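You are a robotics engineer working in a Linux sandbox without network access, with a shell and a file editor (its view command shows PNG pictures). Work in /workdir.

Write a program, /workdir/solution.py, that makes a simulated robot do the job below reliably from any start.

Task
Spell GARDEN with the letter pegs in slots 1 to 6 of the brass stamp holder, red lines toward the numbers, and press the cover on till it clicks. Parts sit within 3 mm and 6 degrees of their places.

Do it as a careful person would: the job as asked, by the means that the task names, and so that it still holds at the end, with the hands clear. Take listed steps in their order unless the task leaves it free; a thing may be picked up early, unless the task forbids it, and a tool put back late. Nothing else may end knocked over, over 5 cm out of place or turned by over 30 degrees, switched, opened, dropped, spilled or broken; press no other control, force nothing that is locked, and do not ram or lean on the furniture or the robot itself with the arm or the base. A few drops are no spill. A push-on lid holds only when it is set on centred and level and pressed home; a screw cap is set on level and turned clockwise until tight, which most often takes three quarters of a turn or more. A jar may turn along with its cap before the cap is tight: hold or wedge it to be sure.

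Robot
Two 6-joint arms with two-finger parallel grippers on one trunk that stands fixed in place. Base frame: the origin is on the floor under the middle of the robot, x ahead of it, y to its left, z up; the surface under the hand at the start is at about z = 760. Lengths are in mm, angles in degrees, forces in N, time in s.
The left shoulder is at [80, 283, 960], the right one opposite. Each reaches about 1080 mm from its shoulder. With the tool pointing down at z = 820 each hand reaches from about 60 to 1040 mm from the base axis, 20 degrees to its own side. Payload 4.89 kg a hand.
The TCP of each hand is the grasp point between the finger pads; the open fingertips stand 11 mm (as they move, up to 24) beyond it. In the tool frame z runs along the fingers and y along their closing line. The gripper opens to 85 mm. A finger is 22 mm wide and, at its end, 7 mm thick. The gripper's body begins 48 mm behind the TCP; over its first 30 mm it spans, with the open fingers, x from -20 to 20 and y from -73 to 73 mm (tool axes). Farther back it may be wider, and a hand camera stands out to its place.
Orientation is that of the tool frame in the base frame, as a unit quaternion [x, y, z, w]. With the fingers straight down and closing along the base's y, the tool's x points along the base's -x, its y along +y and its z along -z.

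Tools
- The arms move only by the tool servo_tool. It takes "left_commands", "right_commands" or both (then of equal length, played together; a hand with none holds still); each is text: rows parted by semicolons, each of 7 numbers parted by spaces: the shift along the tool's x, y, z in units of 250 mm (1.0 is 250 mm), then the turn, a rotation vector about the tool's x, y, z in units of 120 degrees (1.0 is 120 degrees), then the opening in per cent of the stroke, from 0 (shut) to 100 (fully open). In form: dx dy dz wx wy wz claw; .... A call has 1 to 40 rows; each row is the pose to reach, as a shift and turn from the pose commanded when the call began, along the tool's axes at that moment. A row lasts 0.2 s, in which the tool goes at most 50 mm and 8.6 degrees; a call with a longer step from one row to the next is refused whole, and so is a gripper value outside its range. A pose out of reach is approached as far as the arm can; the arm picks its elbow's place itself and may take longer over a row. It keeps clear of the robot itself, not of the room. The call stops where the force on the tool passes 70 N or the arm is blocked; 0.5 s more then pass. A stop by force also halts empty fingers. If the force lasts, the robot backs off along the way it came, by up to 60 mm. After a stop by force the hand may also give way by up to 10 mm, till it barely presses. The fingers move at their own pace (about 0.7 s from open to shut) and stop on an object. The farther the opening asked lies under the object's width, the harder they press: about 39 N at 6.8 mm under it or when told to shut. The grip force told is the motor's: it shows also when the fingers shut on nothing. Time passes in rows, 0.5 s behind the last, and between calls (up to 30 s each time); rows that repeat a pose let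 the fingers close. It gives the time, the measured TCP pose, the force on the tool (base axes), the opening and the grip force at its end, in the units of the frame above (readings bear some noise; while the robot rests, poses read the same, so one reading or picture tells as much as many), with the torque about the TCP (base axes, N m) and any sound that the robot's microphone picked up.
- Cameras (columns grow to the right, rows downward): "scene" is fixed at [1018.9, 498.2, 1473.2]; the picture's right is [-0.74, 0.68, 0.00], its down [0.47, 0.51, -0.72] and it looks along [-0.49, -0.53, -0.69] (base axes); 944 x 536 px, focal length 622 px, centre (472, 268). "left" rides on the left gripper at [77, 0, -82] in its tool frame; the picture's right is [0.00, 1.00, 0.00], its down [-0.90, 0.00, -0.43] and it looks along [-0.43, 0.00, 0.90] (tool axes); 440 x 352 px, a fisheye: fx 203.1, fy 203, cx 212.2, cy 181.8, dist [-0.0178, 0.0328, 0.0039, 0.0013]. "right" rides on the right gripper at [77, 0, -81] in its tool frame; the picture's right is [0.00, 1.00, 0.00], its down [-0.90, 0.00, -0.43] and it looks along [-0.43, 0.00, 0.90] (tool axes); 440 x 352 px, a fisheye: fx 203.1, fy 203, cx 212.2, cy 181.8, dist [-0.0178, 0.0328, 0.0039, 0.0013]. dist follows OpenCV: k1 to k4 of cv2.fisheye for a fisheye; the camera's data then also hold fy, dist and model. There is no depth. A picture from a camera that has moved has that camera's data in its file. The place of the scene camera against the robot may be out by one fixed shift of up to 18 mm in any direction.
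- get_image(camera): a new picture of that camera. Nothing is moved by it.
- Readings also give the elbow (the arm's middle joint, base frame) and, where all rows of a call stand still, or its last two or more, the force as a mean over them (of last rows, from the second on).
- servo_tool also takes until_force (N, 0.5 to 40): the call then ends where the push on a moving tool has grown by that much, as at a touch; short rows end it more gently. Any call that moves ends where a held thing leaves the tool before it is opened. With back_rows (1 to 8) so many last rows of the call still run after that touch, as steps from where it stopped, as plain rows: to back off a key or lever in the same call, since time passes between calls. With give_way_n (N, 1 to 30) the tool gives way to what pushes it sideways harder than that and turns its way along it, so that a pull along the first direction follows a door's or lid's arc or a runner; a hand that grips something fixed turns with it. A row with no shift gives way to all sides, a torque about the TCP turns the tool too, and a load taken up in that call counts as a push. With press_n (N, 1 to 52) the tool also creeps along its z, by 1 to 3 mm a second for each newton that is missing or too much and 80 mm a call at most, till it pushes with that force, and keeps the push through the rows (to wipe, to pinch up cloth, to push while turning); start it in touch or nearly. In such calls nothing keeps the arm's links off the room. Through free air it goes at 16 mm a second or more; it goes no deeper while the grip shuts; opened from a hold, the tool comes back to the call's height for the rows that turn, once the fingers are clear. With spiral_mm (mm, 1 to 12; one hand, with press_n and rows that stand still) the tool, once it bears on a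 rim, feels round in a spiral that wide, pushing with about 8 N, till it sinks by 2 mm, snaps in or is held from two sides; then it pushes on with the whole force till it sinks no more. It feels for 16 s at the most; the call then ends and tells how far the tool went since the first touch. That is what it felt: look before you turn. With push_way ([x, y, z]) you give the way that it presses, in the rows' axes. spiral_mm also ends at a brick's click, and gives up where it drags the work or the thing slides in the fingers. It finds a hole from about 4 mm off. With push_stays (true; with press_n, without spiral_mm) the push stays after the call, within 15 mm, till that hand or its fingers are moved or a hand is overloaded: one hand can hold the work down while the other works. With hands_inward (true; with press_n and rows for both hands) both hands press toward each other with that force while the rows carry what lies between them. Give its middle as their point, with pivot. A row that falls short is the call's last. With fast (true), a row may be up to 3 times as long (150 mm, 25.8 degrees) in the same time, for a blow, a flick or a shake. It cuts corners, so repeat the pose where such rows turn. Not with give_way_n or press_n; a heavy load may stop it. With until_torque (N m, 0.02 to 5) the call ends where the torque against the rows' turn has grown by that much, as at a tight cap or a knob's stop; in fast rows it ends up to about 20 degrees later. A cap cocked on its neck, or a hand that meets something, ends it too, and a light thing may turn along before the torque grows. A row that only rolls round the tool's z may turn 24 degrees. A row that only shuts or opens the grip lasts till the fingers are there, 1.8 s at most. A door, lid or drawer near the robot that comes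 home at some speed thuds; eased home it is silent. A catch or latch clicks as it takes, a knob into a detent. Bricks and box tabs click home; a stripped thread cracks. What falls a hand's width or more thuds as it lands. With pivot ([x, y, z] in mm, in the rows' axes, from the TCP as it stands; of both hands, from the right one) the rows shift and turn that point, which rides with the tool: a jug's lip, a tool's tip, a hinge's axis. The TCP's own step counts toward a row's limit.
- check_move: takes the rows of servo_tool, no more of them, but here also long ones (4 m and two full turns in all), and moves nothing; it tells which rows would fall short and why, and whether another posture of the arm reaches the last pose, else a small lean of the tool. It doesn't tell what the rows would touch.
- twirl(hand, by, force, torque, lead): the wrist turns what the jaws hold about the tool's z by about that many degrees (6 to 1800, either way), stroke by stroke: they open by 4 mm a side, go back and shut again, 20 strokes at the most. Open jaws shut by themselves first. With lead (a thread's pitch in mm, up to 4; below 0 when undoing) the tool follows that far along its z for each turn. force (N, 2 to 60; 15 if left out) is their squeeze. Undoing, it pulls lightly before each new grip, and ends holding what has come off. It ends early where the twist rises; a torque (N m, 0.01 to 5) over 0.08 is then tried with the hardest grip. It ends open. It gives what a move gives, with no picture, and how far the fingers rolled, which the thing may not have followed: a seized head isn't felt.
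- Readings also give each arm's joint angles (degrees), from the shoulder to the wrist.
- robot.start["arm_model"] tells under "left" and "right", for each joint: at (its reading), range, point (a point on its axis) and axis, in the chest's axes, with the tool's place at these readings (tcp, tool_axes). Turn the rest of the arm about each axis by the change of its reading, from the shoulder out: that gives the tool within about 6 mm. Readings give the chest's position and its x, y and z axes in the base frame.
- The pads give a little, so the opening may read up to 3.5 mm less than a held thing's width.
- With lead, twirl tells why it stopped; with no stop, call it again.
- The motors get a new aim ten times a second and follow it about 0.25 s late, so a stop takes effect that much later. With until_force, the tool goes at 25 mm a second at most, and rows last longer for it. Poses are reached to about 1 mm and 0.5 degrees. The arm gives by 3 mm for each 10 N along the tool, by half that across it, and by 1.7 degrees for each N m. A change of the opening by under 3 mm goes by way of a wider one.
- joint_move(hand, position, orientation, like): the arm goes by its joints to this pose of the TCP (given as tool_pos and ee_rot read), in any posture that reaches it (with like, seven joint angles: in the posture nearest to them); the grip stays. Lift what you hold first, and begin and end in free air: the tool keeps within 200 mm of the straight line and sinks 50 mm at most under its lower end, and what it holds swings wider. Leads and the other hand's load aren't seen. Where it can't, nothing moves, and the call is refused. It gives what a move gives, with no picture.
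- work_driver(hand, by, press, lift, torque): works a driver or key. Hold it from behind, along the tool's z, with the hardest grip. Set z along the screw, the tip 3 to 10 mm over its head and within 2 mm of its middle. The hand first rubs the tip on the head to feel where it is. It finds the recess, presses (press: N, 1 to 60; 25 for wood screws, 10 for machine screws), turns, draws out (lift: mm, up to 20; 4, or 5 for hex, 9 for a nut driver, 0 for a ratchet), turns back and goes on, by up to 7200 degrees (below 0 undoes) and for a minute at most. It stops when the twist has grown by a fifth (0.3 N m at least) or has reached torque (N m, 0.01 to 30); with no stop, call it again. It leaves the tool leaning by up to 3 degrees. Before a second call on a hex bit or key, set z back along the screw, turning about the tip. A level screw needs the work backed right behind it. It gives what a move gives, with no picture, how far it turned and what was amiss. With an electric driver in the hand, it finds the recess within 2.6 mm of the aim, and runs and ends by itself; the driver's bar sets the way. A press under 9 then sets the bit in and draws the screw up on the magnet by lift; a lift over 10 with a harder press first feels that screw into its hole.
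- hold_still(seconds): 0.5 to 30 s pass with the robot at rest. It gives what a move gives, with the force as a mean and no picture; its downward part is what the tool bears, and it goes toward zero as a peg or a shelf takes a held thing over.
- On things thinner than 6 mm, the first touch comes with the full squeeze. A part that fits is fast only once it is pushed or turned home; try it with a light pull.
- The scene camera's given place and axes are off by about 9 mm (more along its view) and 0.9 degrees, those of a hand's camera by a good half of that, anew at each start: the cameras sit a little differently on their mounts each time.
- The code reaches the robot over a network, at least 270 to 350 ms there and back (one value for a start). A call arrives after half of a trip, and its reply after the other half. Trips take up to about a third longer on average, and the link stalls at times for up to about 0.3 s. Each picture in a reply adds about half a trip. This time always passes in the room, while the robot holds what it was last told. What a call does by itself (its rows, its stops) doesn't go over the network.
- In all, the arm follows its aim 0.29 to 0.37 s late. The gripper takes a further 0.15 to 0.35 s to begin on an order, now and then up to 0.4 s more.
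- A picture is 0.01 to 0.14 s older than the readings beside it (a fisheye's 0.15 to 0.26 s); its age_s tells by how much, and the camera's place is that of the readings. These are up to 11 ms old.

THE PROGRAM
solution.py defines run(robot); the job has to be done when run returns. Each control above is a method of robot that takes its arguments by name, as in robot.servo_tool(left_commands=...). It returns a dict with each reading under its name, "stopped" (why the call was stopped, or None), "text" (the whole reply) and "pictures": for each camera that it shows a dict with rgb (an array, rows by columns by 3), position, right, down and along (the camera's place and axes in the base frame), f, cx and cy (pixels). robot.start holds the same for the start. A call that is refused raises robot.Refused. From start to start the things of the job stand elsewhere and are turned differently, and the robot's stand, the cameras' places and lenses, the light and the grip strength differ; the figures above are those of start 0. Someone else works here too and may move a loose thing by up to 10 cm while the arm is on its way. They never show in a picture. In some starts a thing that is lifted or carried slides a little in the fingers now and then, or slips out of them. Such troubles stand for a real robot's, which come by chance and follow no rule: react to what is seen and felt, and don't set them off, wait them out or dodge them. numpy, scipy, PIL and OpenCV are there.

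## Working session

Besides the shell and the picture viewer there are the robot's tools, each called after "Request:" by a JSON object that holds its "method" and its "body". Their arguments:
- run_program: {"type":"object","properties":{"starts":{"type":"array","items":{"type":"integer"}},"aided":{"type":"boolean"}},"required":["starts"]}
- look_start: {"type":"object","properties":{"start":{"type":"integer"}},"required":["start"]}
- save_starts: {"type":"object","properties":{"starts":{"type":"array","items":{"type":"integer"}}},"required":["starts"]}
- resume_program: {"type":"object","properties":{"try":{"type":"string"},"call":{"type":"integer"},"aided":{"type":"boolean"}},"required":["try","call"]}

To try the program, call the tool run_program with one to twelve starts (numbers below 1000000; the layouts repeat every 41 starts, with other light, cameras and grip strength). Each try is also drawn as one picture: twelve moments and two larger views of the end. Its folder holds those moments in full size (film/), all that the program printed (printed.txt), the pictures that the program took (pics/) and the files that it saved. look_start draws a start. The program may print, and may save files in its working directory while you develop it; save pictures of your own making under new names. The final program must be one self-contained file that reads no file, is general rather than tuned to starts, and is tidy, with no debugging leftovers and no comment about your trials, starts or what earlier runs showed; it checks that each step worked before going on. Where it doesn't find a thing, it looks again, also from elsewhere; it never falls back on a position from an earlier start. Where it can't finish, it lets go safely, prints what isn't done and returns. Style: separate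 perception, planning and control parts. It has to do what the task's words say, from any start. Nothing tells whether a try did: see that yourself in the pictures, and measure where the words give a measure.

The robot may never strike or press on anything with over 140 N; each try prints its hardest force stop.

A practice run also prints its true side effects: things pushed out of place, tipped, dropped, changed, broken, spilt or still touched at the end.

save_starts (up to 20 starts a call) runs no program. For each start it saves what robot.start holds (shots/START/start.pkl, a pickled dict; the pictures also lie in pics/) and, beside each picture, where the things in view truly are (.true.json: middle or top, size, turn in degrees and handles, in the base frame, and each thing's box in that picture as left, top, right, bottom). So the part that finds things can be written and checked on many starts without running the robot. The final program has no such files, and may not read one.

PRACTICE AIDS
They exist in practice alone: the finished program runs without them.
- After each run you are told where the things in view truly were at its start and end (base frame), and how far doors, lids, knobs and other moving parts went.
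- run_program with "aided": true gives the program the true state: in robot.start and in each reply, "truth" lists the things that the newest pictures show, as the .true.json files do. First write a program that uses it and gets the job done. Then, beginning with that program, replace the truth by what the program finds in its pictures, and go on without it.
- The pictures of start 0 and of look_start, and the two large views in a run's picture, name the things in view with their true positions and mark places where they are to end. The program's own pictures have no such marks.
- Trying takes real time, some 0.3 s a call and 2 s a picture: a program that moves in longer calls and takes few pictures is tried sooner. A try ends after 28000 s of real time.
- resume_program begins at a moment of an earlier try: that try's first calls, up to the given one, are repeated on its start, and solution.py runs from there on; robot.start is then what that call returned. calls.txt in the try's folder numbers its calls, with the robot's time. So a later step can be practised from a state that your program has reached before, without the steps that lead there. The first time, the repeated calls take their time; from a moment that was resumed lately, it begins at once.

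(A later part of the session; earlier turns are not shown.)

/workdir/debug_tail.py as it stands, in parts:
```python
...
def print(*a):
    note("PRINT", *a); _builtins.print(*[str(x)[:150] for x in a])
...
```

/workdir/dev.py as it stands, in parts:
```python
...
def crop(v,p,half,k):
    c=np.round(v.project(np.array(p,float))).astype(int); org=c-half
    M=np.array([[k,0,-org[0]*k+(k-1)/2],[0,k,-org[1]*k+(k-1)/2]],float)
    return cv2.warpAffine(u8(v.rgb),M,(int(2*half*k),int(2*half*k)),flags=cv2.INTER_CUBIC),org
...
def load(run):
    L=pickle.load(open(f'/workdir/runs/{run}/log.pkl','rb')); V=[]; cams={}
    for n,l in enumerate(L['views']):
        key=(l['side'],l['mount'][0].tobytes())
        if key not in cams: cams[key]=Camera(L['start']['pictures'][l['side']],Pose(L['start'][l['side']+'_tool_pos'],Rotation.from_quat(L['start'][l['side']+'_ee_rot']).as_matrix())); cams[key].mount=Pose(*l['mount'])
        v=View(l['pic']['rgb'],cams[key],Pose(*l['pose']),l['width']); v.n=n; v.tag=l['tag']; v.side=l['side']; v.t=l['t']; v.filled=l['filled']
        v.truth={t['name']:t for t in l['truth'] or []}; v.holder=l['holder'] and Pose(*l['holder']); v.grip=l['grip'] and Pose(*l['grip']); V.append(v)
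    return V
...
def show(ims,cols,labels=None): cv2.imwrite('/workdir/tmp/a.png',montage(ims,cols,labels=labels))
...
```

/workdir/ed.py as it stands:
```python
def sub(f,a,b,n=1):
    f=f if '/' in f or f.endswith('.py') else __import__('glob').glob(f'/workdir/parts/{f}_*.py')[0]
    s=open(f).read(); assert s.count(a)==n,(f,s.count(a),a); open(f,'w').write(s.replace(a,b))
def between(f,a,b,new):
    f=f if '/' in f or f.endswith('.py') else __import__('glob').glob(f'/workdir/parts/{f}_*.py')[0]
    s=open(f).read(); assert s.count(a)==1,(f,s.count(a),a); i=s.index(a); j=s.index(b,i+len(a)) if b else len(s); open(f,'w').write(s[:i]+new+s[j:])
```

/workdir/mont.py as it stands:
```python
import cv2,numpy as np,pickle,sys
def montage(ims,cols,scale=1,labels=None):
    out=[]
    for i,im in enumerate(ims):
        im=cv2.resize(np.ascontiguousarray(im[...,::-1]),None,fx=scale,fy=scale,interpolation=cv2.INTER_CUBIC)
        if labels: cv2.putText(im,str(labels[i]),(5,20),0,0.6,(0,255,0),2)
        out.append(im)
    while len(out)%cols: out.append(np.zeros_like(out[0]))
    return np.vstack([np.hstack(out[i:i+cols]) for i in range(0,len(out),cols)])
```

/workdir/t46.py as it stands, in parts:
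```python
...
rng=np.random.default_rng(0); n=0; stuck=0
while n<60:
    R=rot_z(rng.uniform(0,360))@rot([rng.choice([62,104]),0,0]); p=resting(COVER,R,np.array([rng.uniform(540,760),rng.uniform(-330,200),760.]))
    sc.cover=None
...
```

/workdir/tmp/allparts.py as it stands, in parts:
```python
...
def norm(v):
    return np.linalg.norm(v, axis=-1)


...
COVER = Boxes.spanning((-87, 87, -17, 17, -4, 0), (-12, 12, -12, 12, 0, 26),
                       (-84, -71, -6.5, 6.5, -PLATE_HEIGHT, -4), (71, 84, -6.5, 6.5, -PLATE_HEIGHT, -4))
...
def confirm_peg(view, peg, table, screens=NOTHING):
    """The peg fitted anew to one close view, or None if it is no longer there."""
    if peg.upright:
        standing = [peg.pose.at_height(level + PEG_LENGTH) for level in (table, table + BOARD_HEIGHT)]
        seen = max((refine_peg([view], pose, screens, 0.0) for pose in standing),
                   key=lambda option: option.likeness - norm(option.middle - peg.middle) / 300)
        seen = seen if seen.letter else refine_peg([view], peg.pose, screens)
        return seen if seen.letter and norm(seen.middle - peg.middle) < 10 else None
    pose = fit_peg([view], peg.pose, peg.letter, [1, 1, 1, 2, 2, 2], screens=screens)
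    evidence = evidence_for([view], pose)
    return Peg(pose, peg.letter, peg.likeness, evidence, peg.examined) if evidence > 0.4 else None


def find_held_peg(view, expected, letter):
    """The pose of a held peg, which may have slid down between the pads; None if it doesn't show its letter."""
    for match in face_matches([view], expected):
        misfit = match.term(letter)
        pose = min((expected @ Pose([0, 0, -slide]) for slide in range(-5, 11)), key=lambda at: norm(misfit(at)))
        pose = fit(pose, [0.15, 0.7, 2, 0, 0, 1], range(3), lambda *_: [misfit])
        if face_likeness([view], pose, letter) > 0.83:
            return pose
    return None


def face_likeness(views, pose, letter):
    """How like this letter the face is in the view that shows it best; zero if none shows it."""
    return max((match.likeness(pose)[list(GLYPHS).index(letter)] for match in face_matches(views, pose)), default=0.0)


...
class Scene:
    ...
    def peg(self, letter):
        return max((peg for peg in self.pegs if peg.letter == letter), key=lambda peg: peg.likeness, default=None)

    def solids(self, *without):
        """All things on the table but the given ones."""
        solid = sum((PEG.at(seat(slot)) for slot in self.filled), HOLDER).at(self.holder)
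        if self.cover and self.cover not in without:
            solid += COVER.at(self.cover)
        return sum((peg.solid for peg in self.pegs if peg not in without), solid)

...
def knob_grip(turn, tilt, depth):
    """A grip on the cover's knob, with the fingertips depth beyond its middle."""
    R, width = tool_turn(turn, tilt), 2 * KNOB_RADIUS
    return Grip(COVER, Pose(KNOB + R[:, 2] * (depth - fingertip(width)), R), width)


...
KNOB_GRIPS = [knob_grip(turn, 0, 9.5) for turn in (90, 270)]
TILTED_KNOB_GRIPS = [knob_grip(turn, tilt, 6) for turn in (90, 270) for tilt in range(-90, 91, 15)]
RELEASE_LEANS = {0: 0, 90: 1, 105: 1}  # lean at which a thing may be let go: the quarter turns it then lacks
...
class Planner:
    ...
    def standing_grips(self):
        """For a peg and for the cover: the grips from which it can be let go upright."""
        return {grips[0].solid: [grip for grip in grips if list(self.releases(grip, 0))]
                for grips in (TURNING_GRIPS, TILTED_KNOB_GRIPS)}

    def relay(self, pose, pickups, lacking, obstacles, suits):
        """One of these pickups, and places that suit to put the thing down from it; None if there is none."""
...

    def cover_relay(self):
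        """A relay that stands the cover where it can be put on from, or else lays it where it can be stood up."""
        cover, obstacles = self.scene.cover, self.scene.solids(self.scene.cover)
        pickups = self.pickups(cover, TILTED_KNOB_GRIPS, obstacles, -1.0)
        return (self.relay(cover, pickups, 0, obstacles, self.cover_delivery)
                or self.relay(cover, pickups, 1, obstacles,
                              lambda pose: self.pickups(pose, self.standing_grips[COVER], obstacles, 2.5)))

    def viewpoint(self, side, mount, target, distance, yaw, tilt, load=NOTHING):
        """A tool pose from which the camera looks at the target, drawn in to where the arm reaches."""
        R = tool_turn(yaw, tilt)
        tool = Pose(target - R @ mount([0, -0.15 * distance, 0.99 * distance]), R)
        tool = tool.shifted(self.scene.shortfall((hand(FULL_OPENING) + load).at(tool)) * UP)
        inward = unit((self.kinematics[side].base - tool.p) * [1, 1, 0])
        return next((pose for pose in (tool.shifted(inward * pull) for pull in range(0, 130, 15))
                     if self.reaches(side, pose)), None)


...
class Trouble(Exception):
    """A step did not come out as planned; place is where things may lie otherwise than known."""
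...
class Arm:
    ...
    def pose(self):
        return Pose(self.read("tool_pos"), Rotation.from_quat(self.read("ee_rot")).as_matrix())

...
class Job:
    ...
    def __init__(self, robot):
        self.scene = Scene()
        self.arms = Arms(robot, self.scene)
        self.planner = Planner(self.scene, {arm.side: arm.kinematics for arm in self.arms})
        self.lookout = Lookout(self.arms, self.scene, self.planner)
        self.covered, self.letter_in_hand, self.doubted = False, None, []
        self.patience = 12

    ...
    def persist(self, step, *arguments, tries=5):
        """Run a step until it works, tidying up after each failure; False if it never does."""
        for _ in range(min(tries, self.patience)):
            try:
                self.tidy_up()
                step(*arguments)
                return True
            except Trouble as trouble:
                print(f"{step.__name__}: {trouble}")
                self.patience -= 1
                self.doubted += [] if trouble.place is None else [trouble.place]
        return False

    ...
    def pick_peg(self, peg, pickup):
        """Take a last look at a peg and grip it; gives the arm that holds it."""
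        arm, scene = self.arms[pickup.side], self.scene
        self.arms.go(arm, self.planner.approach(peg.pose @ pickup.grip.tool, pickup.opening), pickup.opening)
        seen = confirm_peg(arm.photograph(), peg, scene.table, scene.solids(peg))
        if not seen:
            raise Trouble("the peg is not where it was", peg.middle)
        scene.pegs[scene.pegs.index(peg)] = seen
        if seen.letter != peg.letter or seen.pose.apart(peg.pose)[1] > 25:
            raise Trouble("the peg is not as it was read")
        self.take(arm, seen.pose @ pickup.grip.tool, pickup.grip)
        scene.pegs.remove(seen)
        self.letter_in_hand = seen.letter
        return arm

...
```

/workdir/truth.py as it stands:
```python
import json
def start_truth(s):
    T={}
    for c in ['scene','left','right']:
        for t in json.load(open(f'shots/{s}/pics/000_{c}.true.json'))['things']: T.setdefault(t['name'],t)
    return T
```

```bash
cd /workdir && grep -H "TRUE clear cover" runs/*/notes.txt | awk '{for(i=1;i<=NF;i++) if($i=="tilt" && $(i+1)>12) print}' | sed 's/  */ /g' | cut -c1-150; cat t24.py
```

```text
runs/015_start29/notes.txt: 160.6 TRUE clear cover [682.0, -264.0, 785.0] yaw 172.0 tilt 90 [768.0, 802.0]
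runs/016_start29/notes.txt: 224.6 TRUE clear cover [677.0, -256.0, 784.0] yaw 166.0 tilt 103 [762.0, 807.0]
runs/016_start29/notes.txt: 271.0 TRUE clear cover [686.0, -256.0, 859.0] yaw 82.0 tilt 52 [780.0, 938.0]
runs/016_start29/notes.txt: 315.2 TRUE clear cover [681.0, -261.0, 830.0] yaw 47.0 tilt 39 [795.0, 864.0]
runs/016_start29/notes.txt: 316.7 TRUE clear cover [709.0, -289.0, 782.0] yaw 57.0 tilt 124 [754.0, 810.0]
runs/016_start34/notes.txt: 205.4 TRUE clear cover [551.0, -146.0, 784.0] yaw 129.0 tilt 40 [754.0, 814.0]
runs/016_start34/notes.txt: 257.7 TRUE clear cover [556.0, -150.0, 852.0] yaw -122.0 tilt 39 [816.0, 888.0]
runs/016_start34/notes.txt: 262.9 TRUE clear cover [590.0, -163.0, 851.0] yaw 35.0 tilt 17 [803.0, 900.0]
runs/016_start34/notes.txt: 313.5 TRUE clear cover [600.0, -159.0, 829.0] yaw 65.0 tilt 39 [795.0, 864.0]
runs/016_start34/notes.txt: 367.6 TRUE clear cover [603.0, -156.0, 827.0] yaw 67.0 tilt 39 [793.0, 862.0]
runs/019_start46/notes.txt: 501.7 TRUE clear cover [609.0, -10.0, 776.0] yaw 32.0 tilt 103 [754.0, 799.0]
from dev import *
runs=[r.split('/')[-1] for p in sys.argv[1:] for r in sorted(glob.glob(f'runs/{p}*')) if os.path.exists(r+'/log.pkl')]
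for run in runs:
    V=load(run); groups=[]
    for v in V:
        kind='first' if 'first_survey/overviews' in v.tag else 'around' if 'search_around' in v.tag else 'survey' if '/survey/' in v.tag else 'exam' if 'examine_cover/look' in v.tag else None
        if not kind: continue
        if groups and groups[-1][0]==kind and (groups[-1][1][-1].n==v.n-1 or kind=='first') and len(groups[-1][1])<11: groups[-1][1].append(v)
        else: groups.append((kind,[v]))
    for kind,W in groups[:11]:
        T=[v.truth['clear cover'] for v in W if 'clear cover' in v.truth]
        if not T: continue
        t=T[-1]; out=[]
        if kind=='exam':
            if found is None: continue
            pose,share=refine_cover(W,found); print('     exam',pose.p,pose.R[:,2],'%.2f'%share,'roll %.1f'%heading(fit_cover(W,found,[4,4,4,12,3,2],(6,6,4,2,2))[0].R[2,[2,1]])); continue
        found=find_cover(W,760)
        for v,roll in itertools.product(W,(0,90,-90)):
            pose,score=spot_cover(v,760,roll)
            if score>.3:
                pose=fit_cover([v],pose,[8,8,3,0,0,3])[0]; pose,share=refine_cover(best_views(W,pose.p,3) or [v],pose)
                ok=norm(pose.p-t['centre'])<8 and abs(np.degrees(np.arccos(pose.R[2,2]))-t['tilt'])<10
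                out.append((ok,share*score,roll,score,share,-15<COVER.at(pose).corners[...,2].min()-760<40))
        g=lambda k:max((o[1:5] for o in out if o[0]==k and o[5]),default=None)
        print(run,kind,W[0].n,t['centre'],t['tilt'],'| good',g(True) and np.array(g(True)),'bad',g(False) and np.array(g(False)))
```

```bash
cd /workdir && python - <<'E'
from ed import *
sub('f','TILTED_KNOB_GRIPS = [knob_grip(turn, tilt, 6) for turn in (90, 270) for tilt in range(-90, 91, 15)]','TILTED_KNOB_GRIPS = [knob_grip(turn, tilt, 6) for turn in (90, 270) for tilt in (*range(-90, 91, 15), -66, 66)]')
between('f','    def cover_relay','    def viewpoint','''    def cover_relay(self):
        """A relay that stands the cover where it can be put on from, or else lays it where it can be stood up."""
        cover, obstacles = self.scene.cover, self.scene.solids(self.scene.cover)
        pickups = self.pickups(cover, TILTED_KNOB_GRIPS, obstacles, -1.0)

        def lies_handy(pose):
            return pose.R[2, 2] < -0.1 and self.pickups(pose, self.standing_grips[COVER], obstacles, 0.5)

        return (self.relay(cover, pickups, 0, obstacles, self.cover_delivery)
                or self.relay(cover, pickups, 1, obstacles, lies_handy))

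''')
sub('t46.py','rng.choice([62,104])','rng.choice([62,90,103,103])')
sub('t46.py','while n<60','while n<100')
E
python t46.py
```

```text
[627.22  76.96 780.55] -168.09774350669693 301 [('S', array([685. , 300. , 786.5])), ('B', array([ 554. , -212. ,  786.5])), ('T', array([625. , 339. , 786.5]))]
[595.9  -60.14 778.32] 92.0 [-0.97 -0.03 -0.26]
[599.61 -59.79 784.55] 62.000000000000014 [-0.09  0.05  0.99]
['left lean 7 -> z-0.26', 'right lean 39 -> z0.99', 'on'] 1.8183565139770508
[ 681.31 -286.08  777.  ] [ 0.99 -0.14  0.  ] gap 30 ['right lean 0 -> z-0.26', 'right lean 39 -> z0.99', 'on'] 0.7
[ 592.01 -298.49  777.54] [ 0.3   0.93 -0.22] gap 30 ['right lean 13 -> z-0.26', 'right lean 39 -> z0.99', 'on'] 1.2
[ 586.01 -278.48  777.54] [ 0.55  0.8  -0.22] gap 16 ['STUCK'] 0.0
[633.55   2.85 777.54] [ 0.    0.97 -0.22] gap 22 ['left lean 13 -> z-0.26', 'left lean 39 -> z0.99', 'on'] 1.7
[ 751.73 -262.17  777.54] [ 0.96  0.15 -0.22] gap 30 ['right lean 13 -> z-0.26', 'left lean 39 -> z0.99', 'on'] 0.7
[ 549.97 -130.93  777.54] [-0.73 -0.64 -0.22] gap 30 ['right lean 13 -> z-0.26', 'right lean 39 -> z0.99', 'on'] 1.0
[ 725.21 -198.97  777.54] [-0.97  0.01 -0.22] gap 30 ['right lean 13 -> z-0.26', 'right lean 39 -> z0.99', 'on'] 0.8
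[653.77 -48.93 777.54] [-0.46  0.86 -0.22] gap 30 ['right lean 13 -> z-0.26', 'right lean 39 -> z0.99', 'on'] 2.0
[751.93 118.43 777.  ] [-0.96  0.29  0.  ] gap 14 ['left lean 0 -> z-0.26', 'right lean 39 -> z0.99', 'on'] 0.7
[576.56 134.12 777.54] [ 0.15 -0.96 -0.22] gap 10 ['left lean 13 -> z-0.26', 'right lean 39 -> z0.99', 'on'] 0.9
[696.56 185.67 777.54] [-0.25 -0.94 -0.22] gap 30 ['left lean 13 -> z-0.26', 'left lean 39 -> z0.99', 'on'] 1.1
[ 637.71 -177.57  777.54] [-0.97  0.1  -0.22] gap 30 ['right lean 13 -> z-0.26', 'right lean 39 -> z0.99', 'on'] 1.1
[ 600.96 -184.92  777.54] [-0.88 -0.42 -0.22] gap 11 ['STUCK'] 0.0
```

```bash
cd /workdir && python - <<'E'
from ed import *
sub('e','if face_likeness([view], pose, letter) > 0.83:','if face_likeness([view], pose, letter) > 0.6:')
sub('e','peg.examined) if evidence > 0.4 else None','peg.examined) if evidence > 0.15 else None')
sub('h','''        if not seen:
            raise Trouble("the peg is not where it was", peg.middle)
''','''        if not seen and all(norm(peg.middle - place) > 5 for place in self.missed):
            self.missed.append(peg.middle)
            raise Trouble("the peg is not where it was", peg.middle)
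        seen = seen or peg
''')
sub('h','''"""Take a last look at a peg and grip it; gives the arm that holds it."""''','''"""Take a last look at a peg and grip it; gives the arm that holds it.

        Where that look misses the peg but a search then finds it in the same place, the search is believed.
        """''')
sub('h','''        self.covered, self.letter_in_hand, self.doubted = False, None, []
        self.patience = 12''','''        self.covered, self.letter_in_hand = False, None
        self.doubted, self.missed, self.patience = [], [], 20''')
E
for r in runs/017* runs/019*; do echo "$r: cal $(grep '< calibrate' $r/notes.txt | sed 's/.*> \(0\.[0-9]*\|1.00\)\].*/\1/' | tr '\n' ' ') trackNone $(grep -c 'track_holder None' $r/notes.txt) holdermoves $(grep -c 'TRUE stamp holder' $r/notes.txt) findNone $(grep -c '< find_holder None' $r/notes.txt) $(grep letters_seated $r/notes.txt | tail -1 | sed 's/np.float[0-9]*//g; s/\(0\.[0-9][0-9]\)[0-9]*/\1/g' | cut -c25-120)"; done
```

```text
runs/017_start43: cal 0.85 0.93  trackNone 0 holdermoves 0 findNone 1 d {0: (0.98), 1: (0.99), 2: (0.98), 3: (0.98), 4: (0.98), 5: (0.98)} cpu 0.0
runs/017_start45: cal 0.87 0.91  trackNone 0 holdermoves 0 findNone 0 d {0: (0.98), 1: (0.98), 2: (0.98), 3: (0.98), 4: (0.99), 5: (0.98)} cpu 0.0
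runs/017_start46: cal 0.92 0.95  trackNone 0 holdermoves 0 findNone 0 ted {} cpu 0.0
runs/017_start47: cal 0.93 0.93  trackNone 0 holdermoves 0 findNone 0 d {0: (0.98), 1: (0.98), 2: (0.99), 3: (0.99), 4: (0.98), 5: (0.98)} cpu 0.0
runs/017_start49: cal 0.87 0.92  trackNone 0 holdermoves 0 findNone 0 d {0: (0.97), 1: (0.98), 2: (0.98), 3: (0.98), 4: (0.97), 5: (0.98)} cpu 0.0
runs/017_start51: cal 0.94 0.95  trackNone 0 holdermoves 0 findNone 0 d {0: (0.98), 1: (0.98), 2: (0.98), 3: (0.98), 4: (0.98), 5: (0.98)} cpu 0.0
runs/017_start53: cal 0.87 0.88  trackNone 0 holdermoves 0 findNone 1 d {0: (0.97), 1: (0.97), 2: (0.98), 3: (0.98), 4: (0.98), 5: (0.98)} cpu 0.0
runs/017_start55: cal 0.91 0.90  trackNone 0 holdermoves 2 findNone 0 d {0: (0.98), 1: (0.98), 2: (0.98), 3: (0.98), 4: (0.99), 5: (0.99)} cpu 0.0
runs/019_start42: cal 0.84 0.86  trackNone 0 holdermoves 1 findNone 0 ed {0: (0.42), 1: (0.37), 2: (0.40), 3: (0.47), 4: (0.36), 5: (0.45)} cpu 0.0
runs/019_start44: cal 0.89 0.94  trackNone 0 holdermoves 0 findNone 0 d {0: (0.97), 1: (0.97), 2: (0.98), 3: (0.98), 4: (0.98), 5: (0.98)} cpu 0.0
runs/019_start46: cal 0.93 0.95  trackNone 0 holdermoves 0 findNone 1 ed {0: (0.94), 1: (0.96), 2: (0.97), 3: (0.97), 4: (0.98), 5: (0.98)} cpu 0.0
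runs/019_start48: cal 0.93 0.89  trackNone 0 holdermoves 0 findNone 0 d {0: (0.94), 1: (0.97), 2: (0.97), 3: (0.98), 4: (0.97), 5: (0.96)} cpu 0.0
runs/019_start56: cal 0.87 0.88  trackNone 0 holdermoves 0 findNone 0 d {0: (0.98), 1: (0.97), 2: (0.97), 3: (0.98), 4: (0.98), 5: (0.97)} cpu 0.0
runs/019_start57: cal 0.84 0.89  trackNone 0 holdermoves 1 findNone 0 d {0: (0.98), 1: (0.98), 2: (0.98), 3: (0.98), 4: (0.98), 5: (0.98)} cpu 0.0
runs/019_start58: cal 0.88 0.92  trackNone 0 holdermoves 0 findNone 0 d {0: (0.98), 1: (0.97), 2: (0.98), 3: (0.98), 4: (0.98), 5: (0.97)} cpu 0.0
runs/019_start59: cal 0.91 0.87  trackNone 0 holdermoves 0 findNone 0 d {0: (0.98), 1: (0.97), 2: (0.98), 3: (0.98), 4: (0.98), 5: (0.98)} cpu 0.0
runs/019_start60: cal 0.92 0.88  trackNone 0 holdermoves 1 findNone 0 d {0: (0.98), 1: (0.98), 2: (0.98), 3: (0.98), 4: (0.98), 5: (0.98)} cpu 0.0
runs/019_start61: cal 0.90 0.89  trackNone 0 holdermoves 0 findNone 0 d {0: (0.98), 1: (0.98), 2: (0.98), 3: (0.98), 4: (0.98), 5: (0.98)} cpu 0.0
runs/019_start62: cal 0.89 0.84  trackNone 0 holdermoves 0 findNone 0 d {0: (0.98), 1: (0.99), 2: (0.98), 3: (0.98), 4: (0.98), 5: (0.98)} cpu 0.0
runs/019_start64: cal 0.92 0.94  trackNone 0 holdermoves 0 findNone 0 d {0: (0.98), 1: (0.97), 2: (0.99), 3: (0.98), 4: (0.98), 5: (0.98)} cpu 0.0
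```

```bash
cd /workdir && grep -H "TRUE stamp holder" runs/01[3-9]*/notes.txt | sed 's/  */ /g' | cut -c1-150; for r in 017_start55 019_start42 019_start57 019_start60; do grep -m2 '< calibrate' runs/$r/notes.txt | cut -c1-120; done
```

```text
runs/013_start0/notes.txt: 12.9 TRUE stamp holder [652.0, 1.0, 777.0] yaw -109.0 tilt 0 [760.0, 795.0]
runs/015_start26/notes.txt: 354.6 TRUE stamp holder [643.0, -87.0, 778.0] yaw 169.0 tilt 1 [760.0, 795.0]
runs/015_start26/notes.txt: 356.7 TRUE stamp holder [644.0, -87.0, 777.0] yaw 169.0 tilt 0 [760.0, 795.0]
runs/015_start29/notes.txt: 11.2 TRUE stamp holder [713.0, 48.0, 777.0] yaw -63.0 tilt 0 [760.0, 795.0]
runs/017_start55/notes.txt: 459.5 TRUE stamp holder [636.0, -61.0, 778.0] yaw -145.0 tilt 1 [760.0, 795.0]
runs/017_start55/notes.txt: 461.3 TRUE stamp holder [636.0, -61.0, 777.0] yaw -145.0 tilt 0 [760.0, 795.0]
runs/019_start42/notes.txt: 386.1 TRUE stamp holder [628.0, 6.0, 777.0] yaw 172.0 tilt 0 [760.0, 795.0]
runs/019_start57/notes.txt: 17.1 TRUE stamp holder [581.0, -14.0, 777.0] yaw 168.0 tilt 0 [760.0, 795.0]
runs/019_start60/notes.txt: 422.3 TRUE stamp holder [650.0, -61.0, 777.0] yaw -22.0 tilt 0 [760.0, 795.0]
  29.9   < calibrate [<[638.39 -63.74 780.18] yaw -144.6 z[0. 0. 1.]> 0.91] cpu 0.2
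  78.7   < calibrate [<[638.36 -63.58 780.46] yaw -145.3 z[0. 0. 1.]> 0.90] cpu 0.1
  35.3   < calibrate [<[626.22   5.24 779.58] yaw 173.2 z[0. 0. 1.]> 0.84] cpu 0.2
  90.4   < calibrate [<[626.07   5.06 779.72] yaw 173.3 z[0. 0. 1.]> 0.86] cpu 0.2
  70.4   < calibrate [<[580.66 -17.32 779.94] yaw 168.2 z[0. 0. 1.]> 0.84] cpu 0.2
 124.9   < calibrate [<[580.61 -17.17 779.82] yaw 168.1 z[0. 0. 1.]> 0.89] cpu 0.2
  35.4   < calibrate [<[651.78 -55.03 780.06] yaw -21.5 z[0. 0. 1.]> 0.92] cpu 0.2
  90.0   < calibrate [<[651.69 -54.98 779.51] yaw -21.4 z[0. 0. 1.]> 0.88] cpu 0.2
```

```bash
cd /workdir && grep -B12 -A8 "422.3.*TRUE stamp" runs/019_start60/notes.txt | sed 's/  */ /g' | cut -c1-230; echo; grep -B8 -A10 "459.5.*TRUE stamp" runs/017_start55/notes.txt | sed 's/  */ /g' | cut -c1-230
```

```text
 392.9 TRUE letter e peg [669.0, -35.0, 852.0] yaw -61.0 tilt 0 [833.0, 870.0]
 395.7 TRUE letter e peg [683.0, -66.0, 839.0] yaw -22.0 tilt 1 [820.0, 857.0]
 395.7 view55 right insert/fit_in/sight_peg [684.8 -67.1 868.5]
 395.7 < find_held_peg <[683.02 -66.83 857.43] yaw -21.5 z[-0. -0. 1.]> cpu 0.0
 395.7 < track_holder <[651.7 -55.3 779.51] yaw -21.3 z[0. 0. 1.]> cpu 0.0
 399.3 TRUE letter e peg [681.0, -67.0, 802.0] yaw -22.0 tilt 1 [783.0, 821.0]
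 399.3 . right 10 {'until_force': 4} [682.5 -67.8 831.9] err [-2.32 -0.03 0.33] F [-0.4, 0.2, -0.5] M [-0.03, 0.02, -0.01] w 25.8 28.7 []
 399.3 view56 right insert/fit_in/sight_peg [682.5 -67.8 831.9]
 399.3 < find_held_peg <[680.74 -67.58 820.81] yaw -21.5 z[-0.01 -0. 1. ]> cpu 0.0
 399.3 < track_holder <[651.82 -55.45 779.51] yaw -21.2 z[0. 0. 1.]> cpu 0.0
 402.7 TRUE letter e peg [683.0, -67.0, 793.0] yaw -21.0 tilt 0 [775.0, 812.0]
 402.7 . right 13 {'until_force': 8} [684.8 -67.9 823. ] err [-0.17 -0.09 18.42] F [-0.9, 1.1, -0.4] M [0.03, 0.1, 0.0] w 25.8 28.6 ['stopped in row 10 (right hand): the force on the tool changed by as much as was asked; the comma
 422.3 TRUE stamp holder [650.0, -61.0, 777.0] yaw -22.0 tilt 0 [760.0, 795.0]
 422.3 TRUE letter g peg [601.0, -37.0, 779.0] yaw -22.0 tilt 0 [761.0, 798.0]
 422.3 TRUE letter a peg [621.0, -45.0, 779.0] yaw -22.0 tilt 0 [761.0, 798.0]
 422.3 TRUE letter r peg [641.0, -54.0, 779.0] yaw -22.0 tilt 0 [761.0, 798.0]
 422.3 TRUE letter d peg [662.0, -62.0, 779.0] yaw -22.0 tilt 0 [761.0, 798.0]
 422.3 TRUE letter e peg [682.0, -71.0, 779.0] yaw -21.0 tilt 1 [761.0, 798.0]
 422.3 . right 3 {'press_n': 10, 'spiral_mm': 4} [683.6 -71.8 809.2] err [ -1.37 -3.99 -13.8 ] F [0.7, 9.8, 8.8] M [0.22, -0.02, -0.14] w 25.8 29.4 ['the right tool went since the first touch: [-1.1, -4.2, -0.2]']
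 424.7 TRUE letter e peg [682.0, -71.0, 779.0] yaw -21.0 tilt 0 [761.0, 798.0]
 424.7 . right 1 {} [683.7 -71.7 809.3] err [0.1 0.1 0.1] F [-0.4, 0.9, 0.3] M [-0.02, 0.03, -0.01] w 33.8 0.1 []

 447.5 > fit_in [right <[ 0. 0. 24.] yaw 180.0 z[0. 0. 1.]> 15.00]
 451.7 TRUE clear cover [638.0, -64.0, 860.0] yaw 36.0 tilt 1 [834.0, 885.0]
 451.7 view62 right press_on/fit_in/sight_cover [638.2 -63.4 890.7]
 451.7 < track_holder <[638.3 -63.89 780.46] yaw -145.6 z[0. 0. 1.]> cpu 0.0
 455.2 TRUE clear cover [638.0, -65.0, 824.0] yaw 35.0 tilt 1 [799.0, 850.0]
 455.2 . right 10 {'until_force': 4} [638.2 -65.4 855.5] err [-0.19 -1.46 0.26] F [0.1, -0.2, -0.5] M [0.02, -0.04, 0.0] w 24.3 35.9 []
 455.2 view63 right press_on/fit_in/sight_cover [638.2 -65.4 855.5]
 455.2 < track_holder <[638.11 -63.88 780.46] yaw -145.6 z[0. 0. 1.]> cpu 0.0
 459.5 TRUE stamp holder [636.0, -61.0, 778.0] yaw -145.0 tilt 1 [760.0, 795.0]
 459.5 TRUE letter g peg [683.0, -32.0, 780.0] yaw -145.0 tilt 1 [761.0, 798.0]
 459.5 TRUE letter a peg [665.0, -45.0, 780.0] yaw -144.0 tilt 1 [761.0, 798.0]
 459.5 TRUE letter r peg [647.0, -57.0, 780.0] yaw -145.0 tilt 1 [761.0, 798.0]
 459.5 TRUE letter d peg [629.0, -70.0, 780.0] yaw -144.0 tilt 1 [761.0, 798.0]
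 459.5 TRUE letter e peg [611.0, -83.0, 780.0] yaw -144.0 tilt 1 [761.0, 798.0]
 459.5 TRUE letter n peg [593.0, -96.0, 780.0] yaw -146.0 tilt 1 [761.0, 798.0]
 459.5 TRUE clear cover [638.0, -64.0, 805.0] yaw 35.0 tilt 1 [780.0, 830.0]
 459.5 . right 12 {'until_force': 8} [638. -63.8 836.3] err [-0.12 0.14 3.82] F [-0.5, 0.2, 0.4] M [-0.19, -0.01, 0.01] w 24.3 36.6 ['heard: snap', 'stopped in row 12 (right hand): the force on the tool changed by as much as was a
 461.3 TRUE stamp holder [636.0, -61.0, 777.0] yaw -145.0 tilt 0 [760.0, 795.0]
 461.3 TRUE letter g peg [683.0, -32.0, 779.0] yaw -145.0 tilt 0 [761.0, 798.0]
```

```bash
cd /workdir && python - <<'E'
from ed import *
sub('h','''            except Trouble as trouble:
                print(f"{step.__name__}: {trouble}")
                self.patience -= 1
                self.doubted += [] if trouble.place is None else [trouble.place]
        return False''','''            except (Trouble, ValueError, IndexError) as trouble:
                print(f"{step.__name__}: {trouble}")
                self.patience -= 1
                if getattr(trouble, "place", None) is not None:
                    self.doubted.append(trouble.place)
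        return False''')
E
ls runs/016_start29; grep -h "^FAULTS" runs/016_start29/*.py runs/015_start29/*.py 2>/dev/null; sed 's/  */ /g' runs/016_start29/notes.txt | cut -c1-200 | sed -n '/FAULT/,$p' | head -120
```

```text
calls.txt
film
film.png
log.pkl
notes.txt
pics
printed.txt
solution.py
FAULTS = {"only_cover":7,"cover":[("moving",1,[0,170,0],[0,0,20]),("side",40,[0,0,0],[-50,0,0]),("side",40,[0,0,0],[50,0,0])]}
FAULTS = {"only_cover":7,"cover":[("here",60,[0,0,0],[0,0,0]),("moving",1,[0,170,0],[0,0,20]),("moving",1,[0,-170,0],[0,0,-20]),("holder",55,[0,0,0],[0,0,0]),("holder",55,[3,6,0],[0,0,5])]}
 224.6 FAULT: letting go at [ 698.8 -148.4 882.4]
 226.2 . right 1 {} [ 698.8 -148.4 882.5] err [0. 0. 0.1] F [-0.3, 0.0, 0.1] M [-0.01, 0.01, -0.01] w 35.7 0.1 []
 226.2 PRINT set_cover: the right hand lost what it held (on purpose)
 226.2 > search_around [[ 698.8 -148.4 882.5]]
 229.7 view43 right search_around/overviews/look [ 689. -211.2 927. ]
 232.3 view44 right search_around/overviews/look [ 810.2 -150.2 926.2]
 234.8 view45 right search_around/overviews/look [689. -90.2 926.6]
 234.8 < letters_seated {} cpu 0.0
 234.8 < letters_seated {} cpu 0.0
 234.8 < find_holder <[670.07 3.55 780.01] yaw -77.7 z[0. 0. 1.]> cpu 0.3
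 234.8 < find_cover <[ 677.91 -254.56 784.07] yaw 166.3 z[-0.23 -0.94 -0.26]> cpu 2.3
 234.8 < find_pegs [Peg(B mid [ 558.62 -234.68 786.38] yaw 86.6 z[0. 0. 1.] like 0.97 ev 1.52)
 Peg(None mid [ 594.27 -198.72 776.64] yaw -25.9 z[-0.97 -0.24 0.09] like 0.00 ev 0.89)] cpu 1.4
 234.8 > set_cover []
 234.8 > examine_cover []
 241.8 view46 right set_cover/examine_cover/look [ 702.9 -244.9 865. ]
 246.1 view47 right set_cover/examine_cover/look [ 674.9 -269.7 885. ]
 250.3 view48 right set_cover/examine_cover/look [ 663.2 -233. 864.2]
 250.3 < find_cover <[ 677.86 -254.36 784.63] yaw 165.9 z[-0.24 -0.96 -0.16]> cpu 2.5
 250.3 > pick_cover [Pickup(right w24 open 36 cost 3.1 <[ -0. -15.7 25.57] yaw 90.0 z[ 0. 0.87 -0.5 ]>)]
 258.4 view49 right persist/set_cover/pick_cover [ 660.1 -319.5 845.3]
 258.4 > take [right <[ 670.96 -281.59 796.71] yaw -103.7 z[ 0.15 0.61 -0.78]>]
 263.6 . right 19 {'until_force': 4} [ 671.2 -281.8 796.2] err [ 0.24 -0.21 -0.51] F [0.1, -0.3, -0.3] M [0.02, 0.02, -0.01] w 39.7 0.1 []
 265.8 . right 1 {} [ 671.2 -281.7 796.3] err [ 0.12 -0. -0.15] F [-0.8, 0.5, -0.8] M [0.03, -0.01, 0.02] w 23.9 25.3 []
 265.8 < pick_cover right cpu 0.1
 265.8 > put_down [right]
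 271.0 TRUE clear cover [686.0, -256.0, 859.0] yaw 82.0 tilt 52 [780.0, 938.0]
 274.3 TRUE clear cover [680.0, -259.0, 845.0] yaw 46.0 tilt 4 [819.0, 871.0]
 278.1 TRUE clear cover [680.0, -260.0, 793.0] yaw 46.0 tilt 6 [766.0, 820.0]
 278.1 . right 21 {'until_force': 3} [ 691.1 -270.2 817.2] err [ 0.08 0.43 12.52] F [0.6, 0.4, -0.4] M [-0.03, 0.05, -0.03] w 23.9 24.9 ['stopped in row 15 (right hand): the force on the tool changed 
 280.3 TRUE clear cover [682.0, -261.0, 789.0] yaw 47.0 tilt 3 [760.0, 819.0]
 280.3 . right 1 {} [ 691.2 -270.3 817.2] err [0.18 0.33 0. ] F [-0.2, 0.3, -0.5] M [-0.02, 0.01, 0.03] w 33.6 0.2 []
 282.3 > examine_cover []
 288.6 . right 1 {} [ 676.6 -284.8 873.3] err [-0.28 0.54 1.4 ] F [0.1, 0.5, 0.3] M [-0.01, -0.01, -0.01] w 85.0 0.1 []
 288.6 view50 right set_cover/examine_cover/look [ 676.6 -284.8 873.3]
 292.7 view51 right set_cover/examine_cover/look [ 668.6 -250.3 892.5]
 296.8 view52 right set_cover/examine_cover/look [ 706.5 -258.4 871.8]
 296.8 < find_cover <[ 681.69 -261.5 787.05] yaw 47.1 z[0.03 0.03 1. ]> cpu 2.4
 296.8 > pick_cover [Pickup(right w24 open 36 cost 2.3 <[ 0. 0. 31.13] yaw 90.0 z[ 0. 0. -1.]>)]
 303.7 view53 right persist/set_cover/pick_cover [ 683.8 -259.9 843.5]
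 303.7 > take [right <[ 682.67 -260.12 818.52] yaw 136.8 z[-0.03 -0.04 -1. ]>]
 307.3 . right 10 {'until_force': 4} [ 682.6 -259.3 818.2] err [-0.07 0.82 -0.32] F [-0.8, 0.6, 0.7] M [-0.01, 0.0, -0.03] w 40.3 0.0 []
 308.9 . right 1 {} [ 682.7 -259.3 818.4] err [0.07 0.41 0.04] F [0.5, 0.5, 0.3] M [0.0, 0.01, 0.0] w 23.7 25.2 []
 308.9 < pick_cover right cpu 0.1
 308.9 > press_on [right <[ 0. 0. 24.] yaw 180.0 z[0. 0. 1.]>]
 311.6 TRUE clear cover [682.0, -261.0, 830.0] yaw 47.0 tilt 3 [801.0, 860.0]
 315.2 TRUE clear cover [681.0, -261.0, 830.0] yaw 47.0 tilt 39 [795.0, 864.0]
 315.2 FAULT: letting go at [ 668.2 -247.1 851.4]
 316.7 TRUE clear cover [709.0, -289.0, 782.0] yaw 57.0 tilt 124 [754.0, 810.0]
 316.7 . right 1 {} [ 668.1 -247.1 851.5] err [ 0.06 -0.43 0.48] F [0.1, 0.0, 0.6] M [0.04, 0.03, 0.01] w 35.9 0.0 []
 316.7 PRINT set_cover: the right hand lost what it held (on purpose)
 316.7 > search_around [[ 668.1 -247.1 851.5]]
 320.9 view54 right search_around/overviews/look [ 658.2 -308.7 926.6]
 323.5 view55 right search_around/overviews/look [ 777.6 -249.1 926.7]
 326.0 view56 right search_around/overviews/look [ 657.4 -188.9 926.6]
 326.0 < letters_seated {} cpu 0.0
 326.0 < letters_seated {} cpu 0.0
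 326.0 < find_holder None cpu 0.3
 326.0 < letters_seated {} cpu 0.0
 326.0 < letters_seated {} cpu 0.0
 326.0 < find_holder None cpu 0.2
 326.0 < letters_seated {} cpu 0.0
 326.0 < letters_seated {} cpu 0.0
 326.0 < find_holder None cpu 0.3
 326.0 < find_cover None cpu 2.3
 326.0 < find_pegs [Peg(B mid [ 558.68 -234.45 786.37] yaw 85.5 z[0. 0. 1.] like 0.97 ev 1.54)
 Peg(N mid [ 528.29 -279.18 787.29] yaw 42.2 z[0. 0. 1.] like 0.97 ev 1.43)
 Peg(None mid [ 595.77 -199.19 779.02] yaw -175.4 z[-0.97 -0.23 -0.08] like 0.00 ev 0.62)] cpu 0.4
 326.0 > set_cover []
 326.0 > examine_cover []
 326.0 > survey [{'left': [(700, -20), (560, 150), (850, 150), (700, 350), (560, 540), (780, 560)], 'right': [(560, -40), (850, -40), (700, -240), (560, -460), (800, -460)]}]
 337.1 view57 left survey/overviews/look [694.1 -17.3 933.6]
 340.1 view58 left survey/overviews/look [553. 154.4 932.3]
 343.4 view59 left survey/overviews/look [843.2 152.6 931.1]
 346.5 view60 left survey/overviews/look [692. 353.7 932.3]
 349.6 view61 left survey/overviews/look [553.5 544.4 931. ]
 352.6 view62 left survey/overviews/look [772.5 562.6 930.9]
 359.6 view63 right survey/overviews/look [560.5 -40.5 927.6]
 362.9 view64 right survey/overviews/look [850.3 -42. 927.3]
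 366.0 view65 right survey/overviews/look [ 698.9 -241.4 925.6]
 369.1 view66 right survey/overviews/look [ 560.6 -462.4 928. ]
 372.2 view67 right survey/overviews/look [ 801.5 -461.5 927.5]
 372.2 < find_cover None cpu 8.7
 372.2 < find_pegs [Peg(D mid [595.7 331. 786.75] yaw 49.3 z[0. 0. 1.] like 0.96 ev 1.64)
 Peg(T mid [626.16 302.39 786.4 ] yaw -10.0 z[0. 0. 1.] like 0.97 ev 0.92)
 Peg(B mid [ 558.39 -234.84 786.4 ] yaw 86.5 z[0. 0. 1.] like 0.97 ev 1.07)
 Peg(A mid [538.53 107.17 778.48] yaw -58.0 z[0. 0. 1.] like 0.96 ev 1.91)
 Peg(E mid [568.18 295.34 786.41] yaw -150.8 z[0. 0. 1.] like 0.97 ev 1.32)
 Peg(G mid [532.81 228.28 786.4 ] yaw -125.8 z[0. 0. 1.] like 0.95 ev 1.51)
 Peg(S mid [686.28 263.16 786.84] yaw 171.4 z[0. 0. 1.] like 0.96 ev 1.12)
 Peg(N mid [ 527.97 -279.23 787.04] yaw 41.2 z[0. 0. 1.] like 0.97 ev 1.22)
 Peg(None mid [ 594.11 -197.75 778.04] yaw -54.5 z[-0.97 -0.26 0.04] like 0.00 ev 0.77)
 Peg(None mid [669.27 0.28 787.95] yaw -134.9 z[ 0.16 -0.98 -0.07] like 0.87 ev 0.80)] cpu 7.2
 372.2 > survey [{'left': [(805, 60), (615, 60), (615, 250), (805, 250), (805, 440), (615, 440)], 'right': [(805, -130), (615, -130), (615, -340), (805, -340)]}]
 397.4 view68 left survey/overviews/look [794.2 63.5 933.9]
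 400.4 view69 left survey/overviews/look [608.4 63.1 932.3]
 403.3 view70 left survey/overviews/look [608.9 254.3 931.7]
 406.2 view71 left survey/overviews/look [798.4 253.8 931.1]
 409.2 view72 left survey/overviews/look [795.8 442.6 933. ]
 412.1 view73 left survey/overviews/look [607.3 442.5 932.4]
 418.6 view74 right survey/overviews/look [ 804. -131. 926.3]
 421.5 view75 right survey/overviews/look [ 614.9 -131.6 926.4]
 424.4 view76 right survey/overviews/look [ 614.8 -342.4 927.7]
 427.4 view77 right survey/overviews/look [ 804.8 -342.7 926.7]
 427.4 < find_cover None cpu 7.6
 427.4 < find_pegs [Peg(G mid [533.11 227.87 786.48] yaw -125.7 z[0. 0. 1.] like 0.96 ev 1.68)
 Peg(A mid [538.47 106.9 778.53] yaw -58.9 z[0. 0. 1.] like 0.96 ev 1.90)
 Peg(S mid [686.53 263.25 786.39] yaw 170.2 z[0. 0. 1.] like 0.97 ev 1.47)
 Peg(E mid [568.69 295.02 786.65] yaw -151.8 z[0. 0. 1.] like 0.96 ev 1.42)
 Peg(N mid [ 527.98 -279.17 786.79] yaw 41.5 z[0. 0. 1.] like 0.97 ev 1.25)
 Peg(T mid [626.56 302.25 786.63] yaw -10.2 z[0. 0. 1.] like 0.96 ev 0.98)
 Peg(D mid [596.18 330.54 786.63] yaw 48.3 z[0. 0. 1.] like 0.96 ev 1.48)
 Peg(B mid [ 558.35 -234.51 786.74] yaw 86.8 z[0. 0. 1.] like 0.96 ev 1.63)
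 Peg(None mid [ 594.5 -198.72 778.09] yaw -83.0 z[-0.96 -0.27 -0. ] like 0.00 ev 0.76)] cpu 5.6
 427.4 PRINT set_cover: the cover is not to be seen
 427.4 > set_cover []
 427.4 > examine_cover []
 427.4 > survey [{'left': [(700, -20), (560, 150), (850, 150), (700, 350), (560, 540), (780, 560)], 'right': [(560, -40), (850, -40), (700, -240), (560, -460), (800, -460)]}]
 450.0 view78 left survey/overviews/look [691.5 -16.5 933.2]
 452.9 view79 left survey/overviews/look [552.1 154.4 932.9]
```

```bash
cd /workdir && python - <<'E'
from dev import *
V=load('016_start29')
ims=[];lab=[]
for n in (54,55,56,65,76,77):
    v=V[n]; im,o=crop(v,[709,-289,782],100,3); ims.append(im); lab.append(str(n))
show(ims,3,lab)
E
```

```text
(no output)
```

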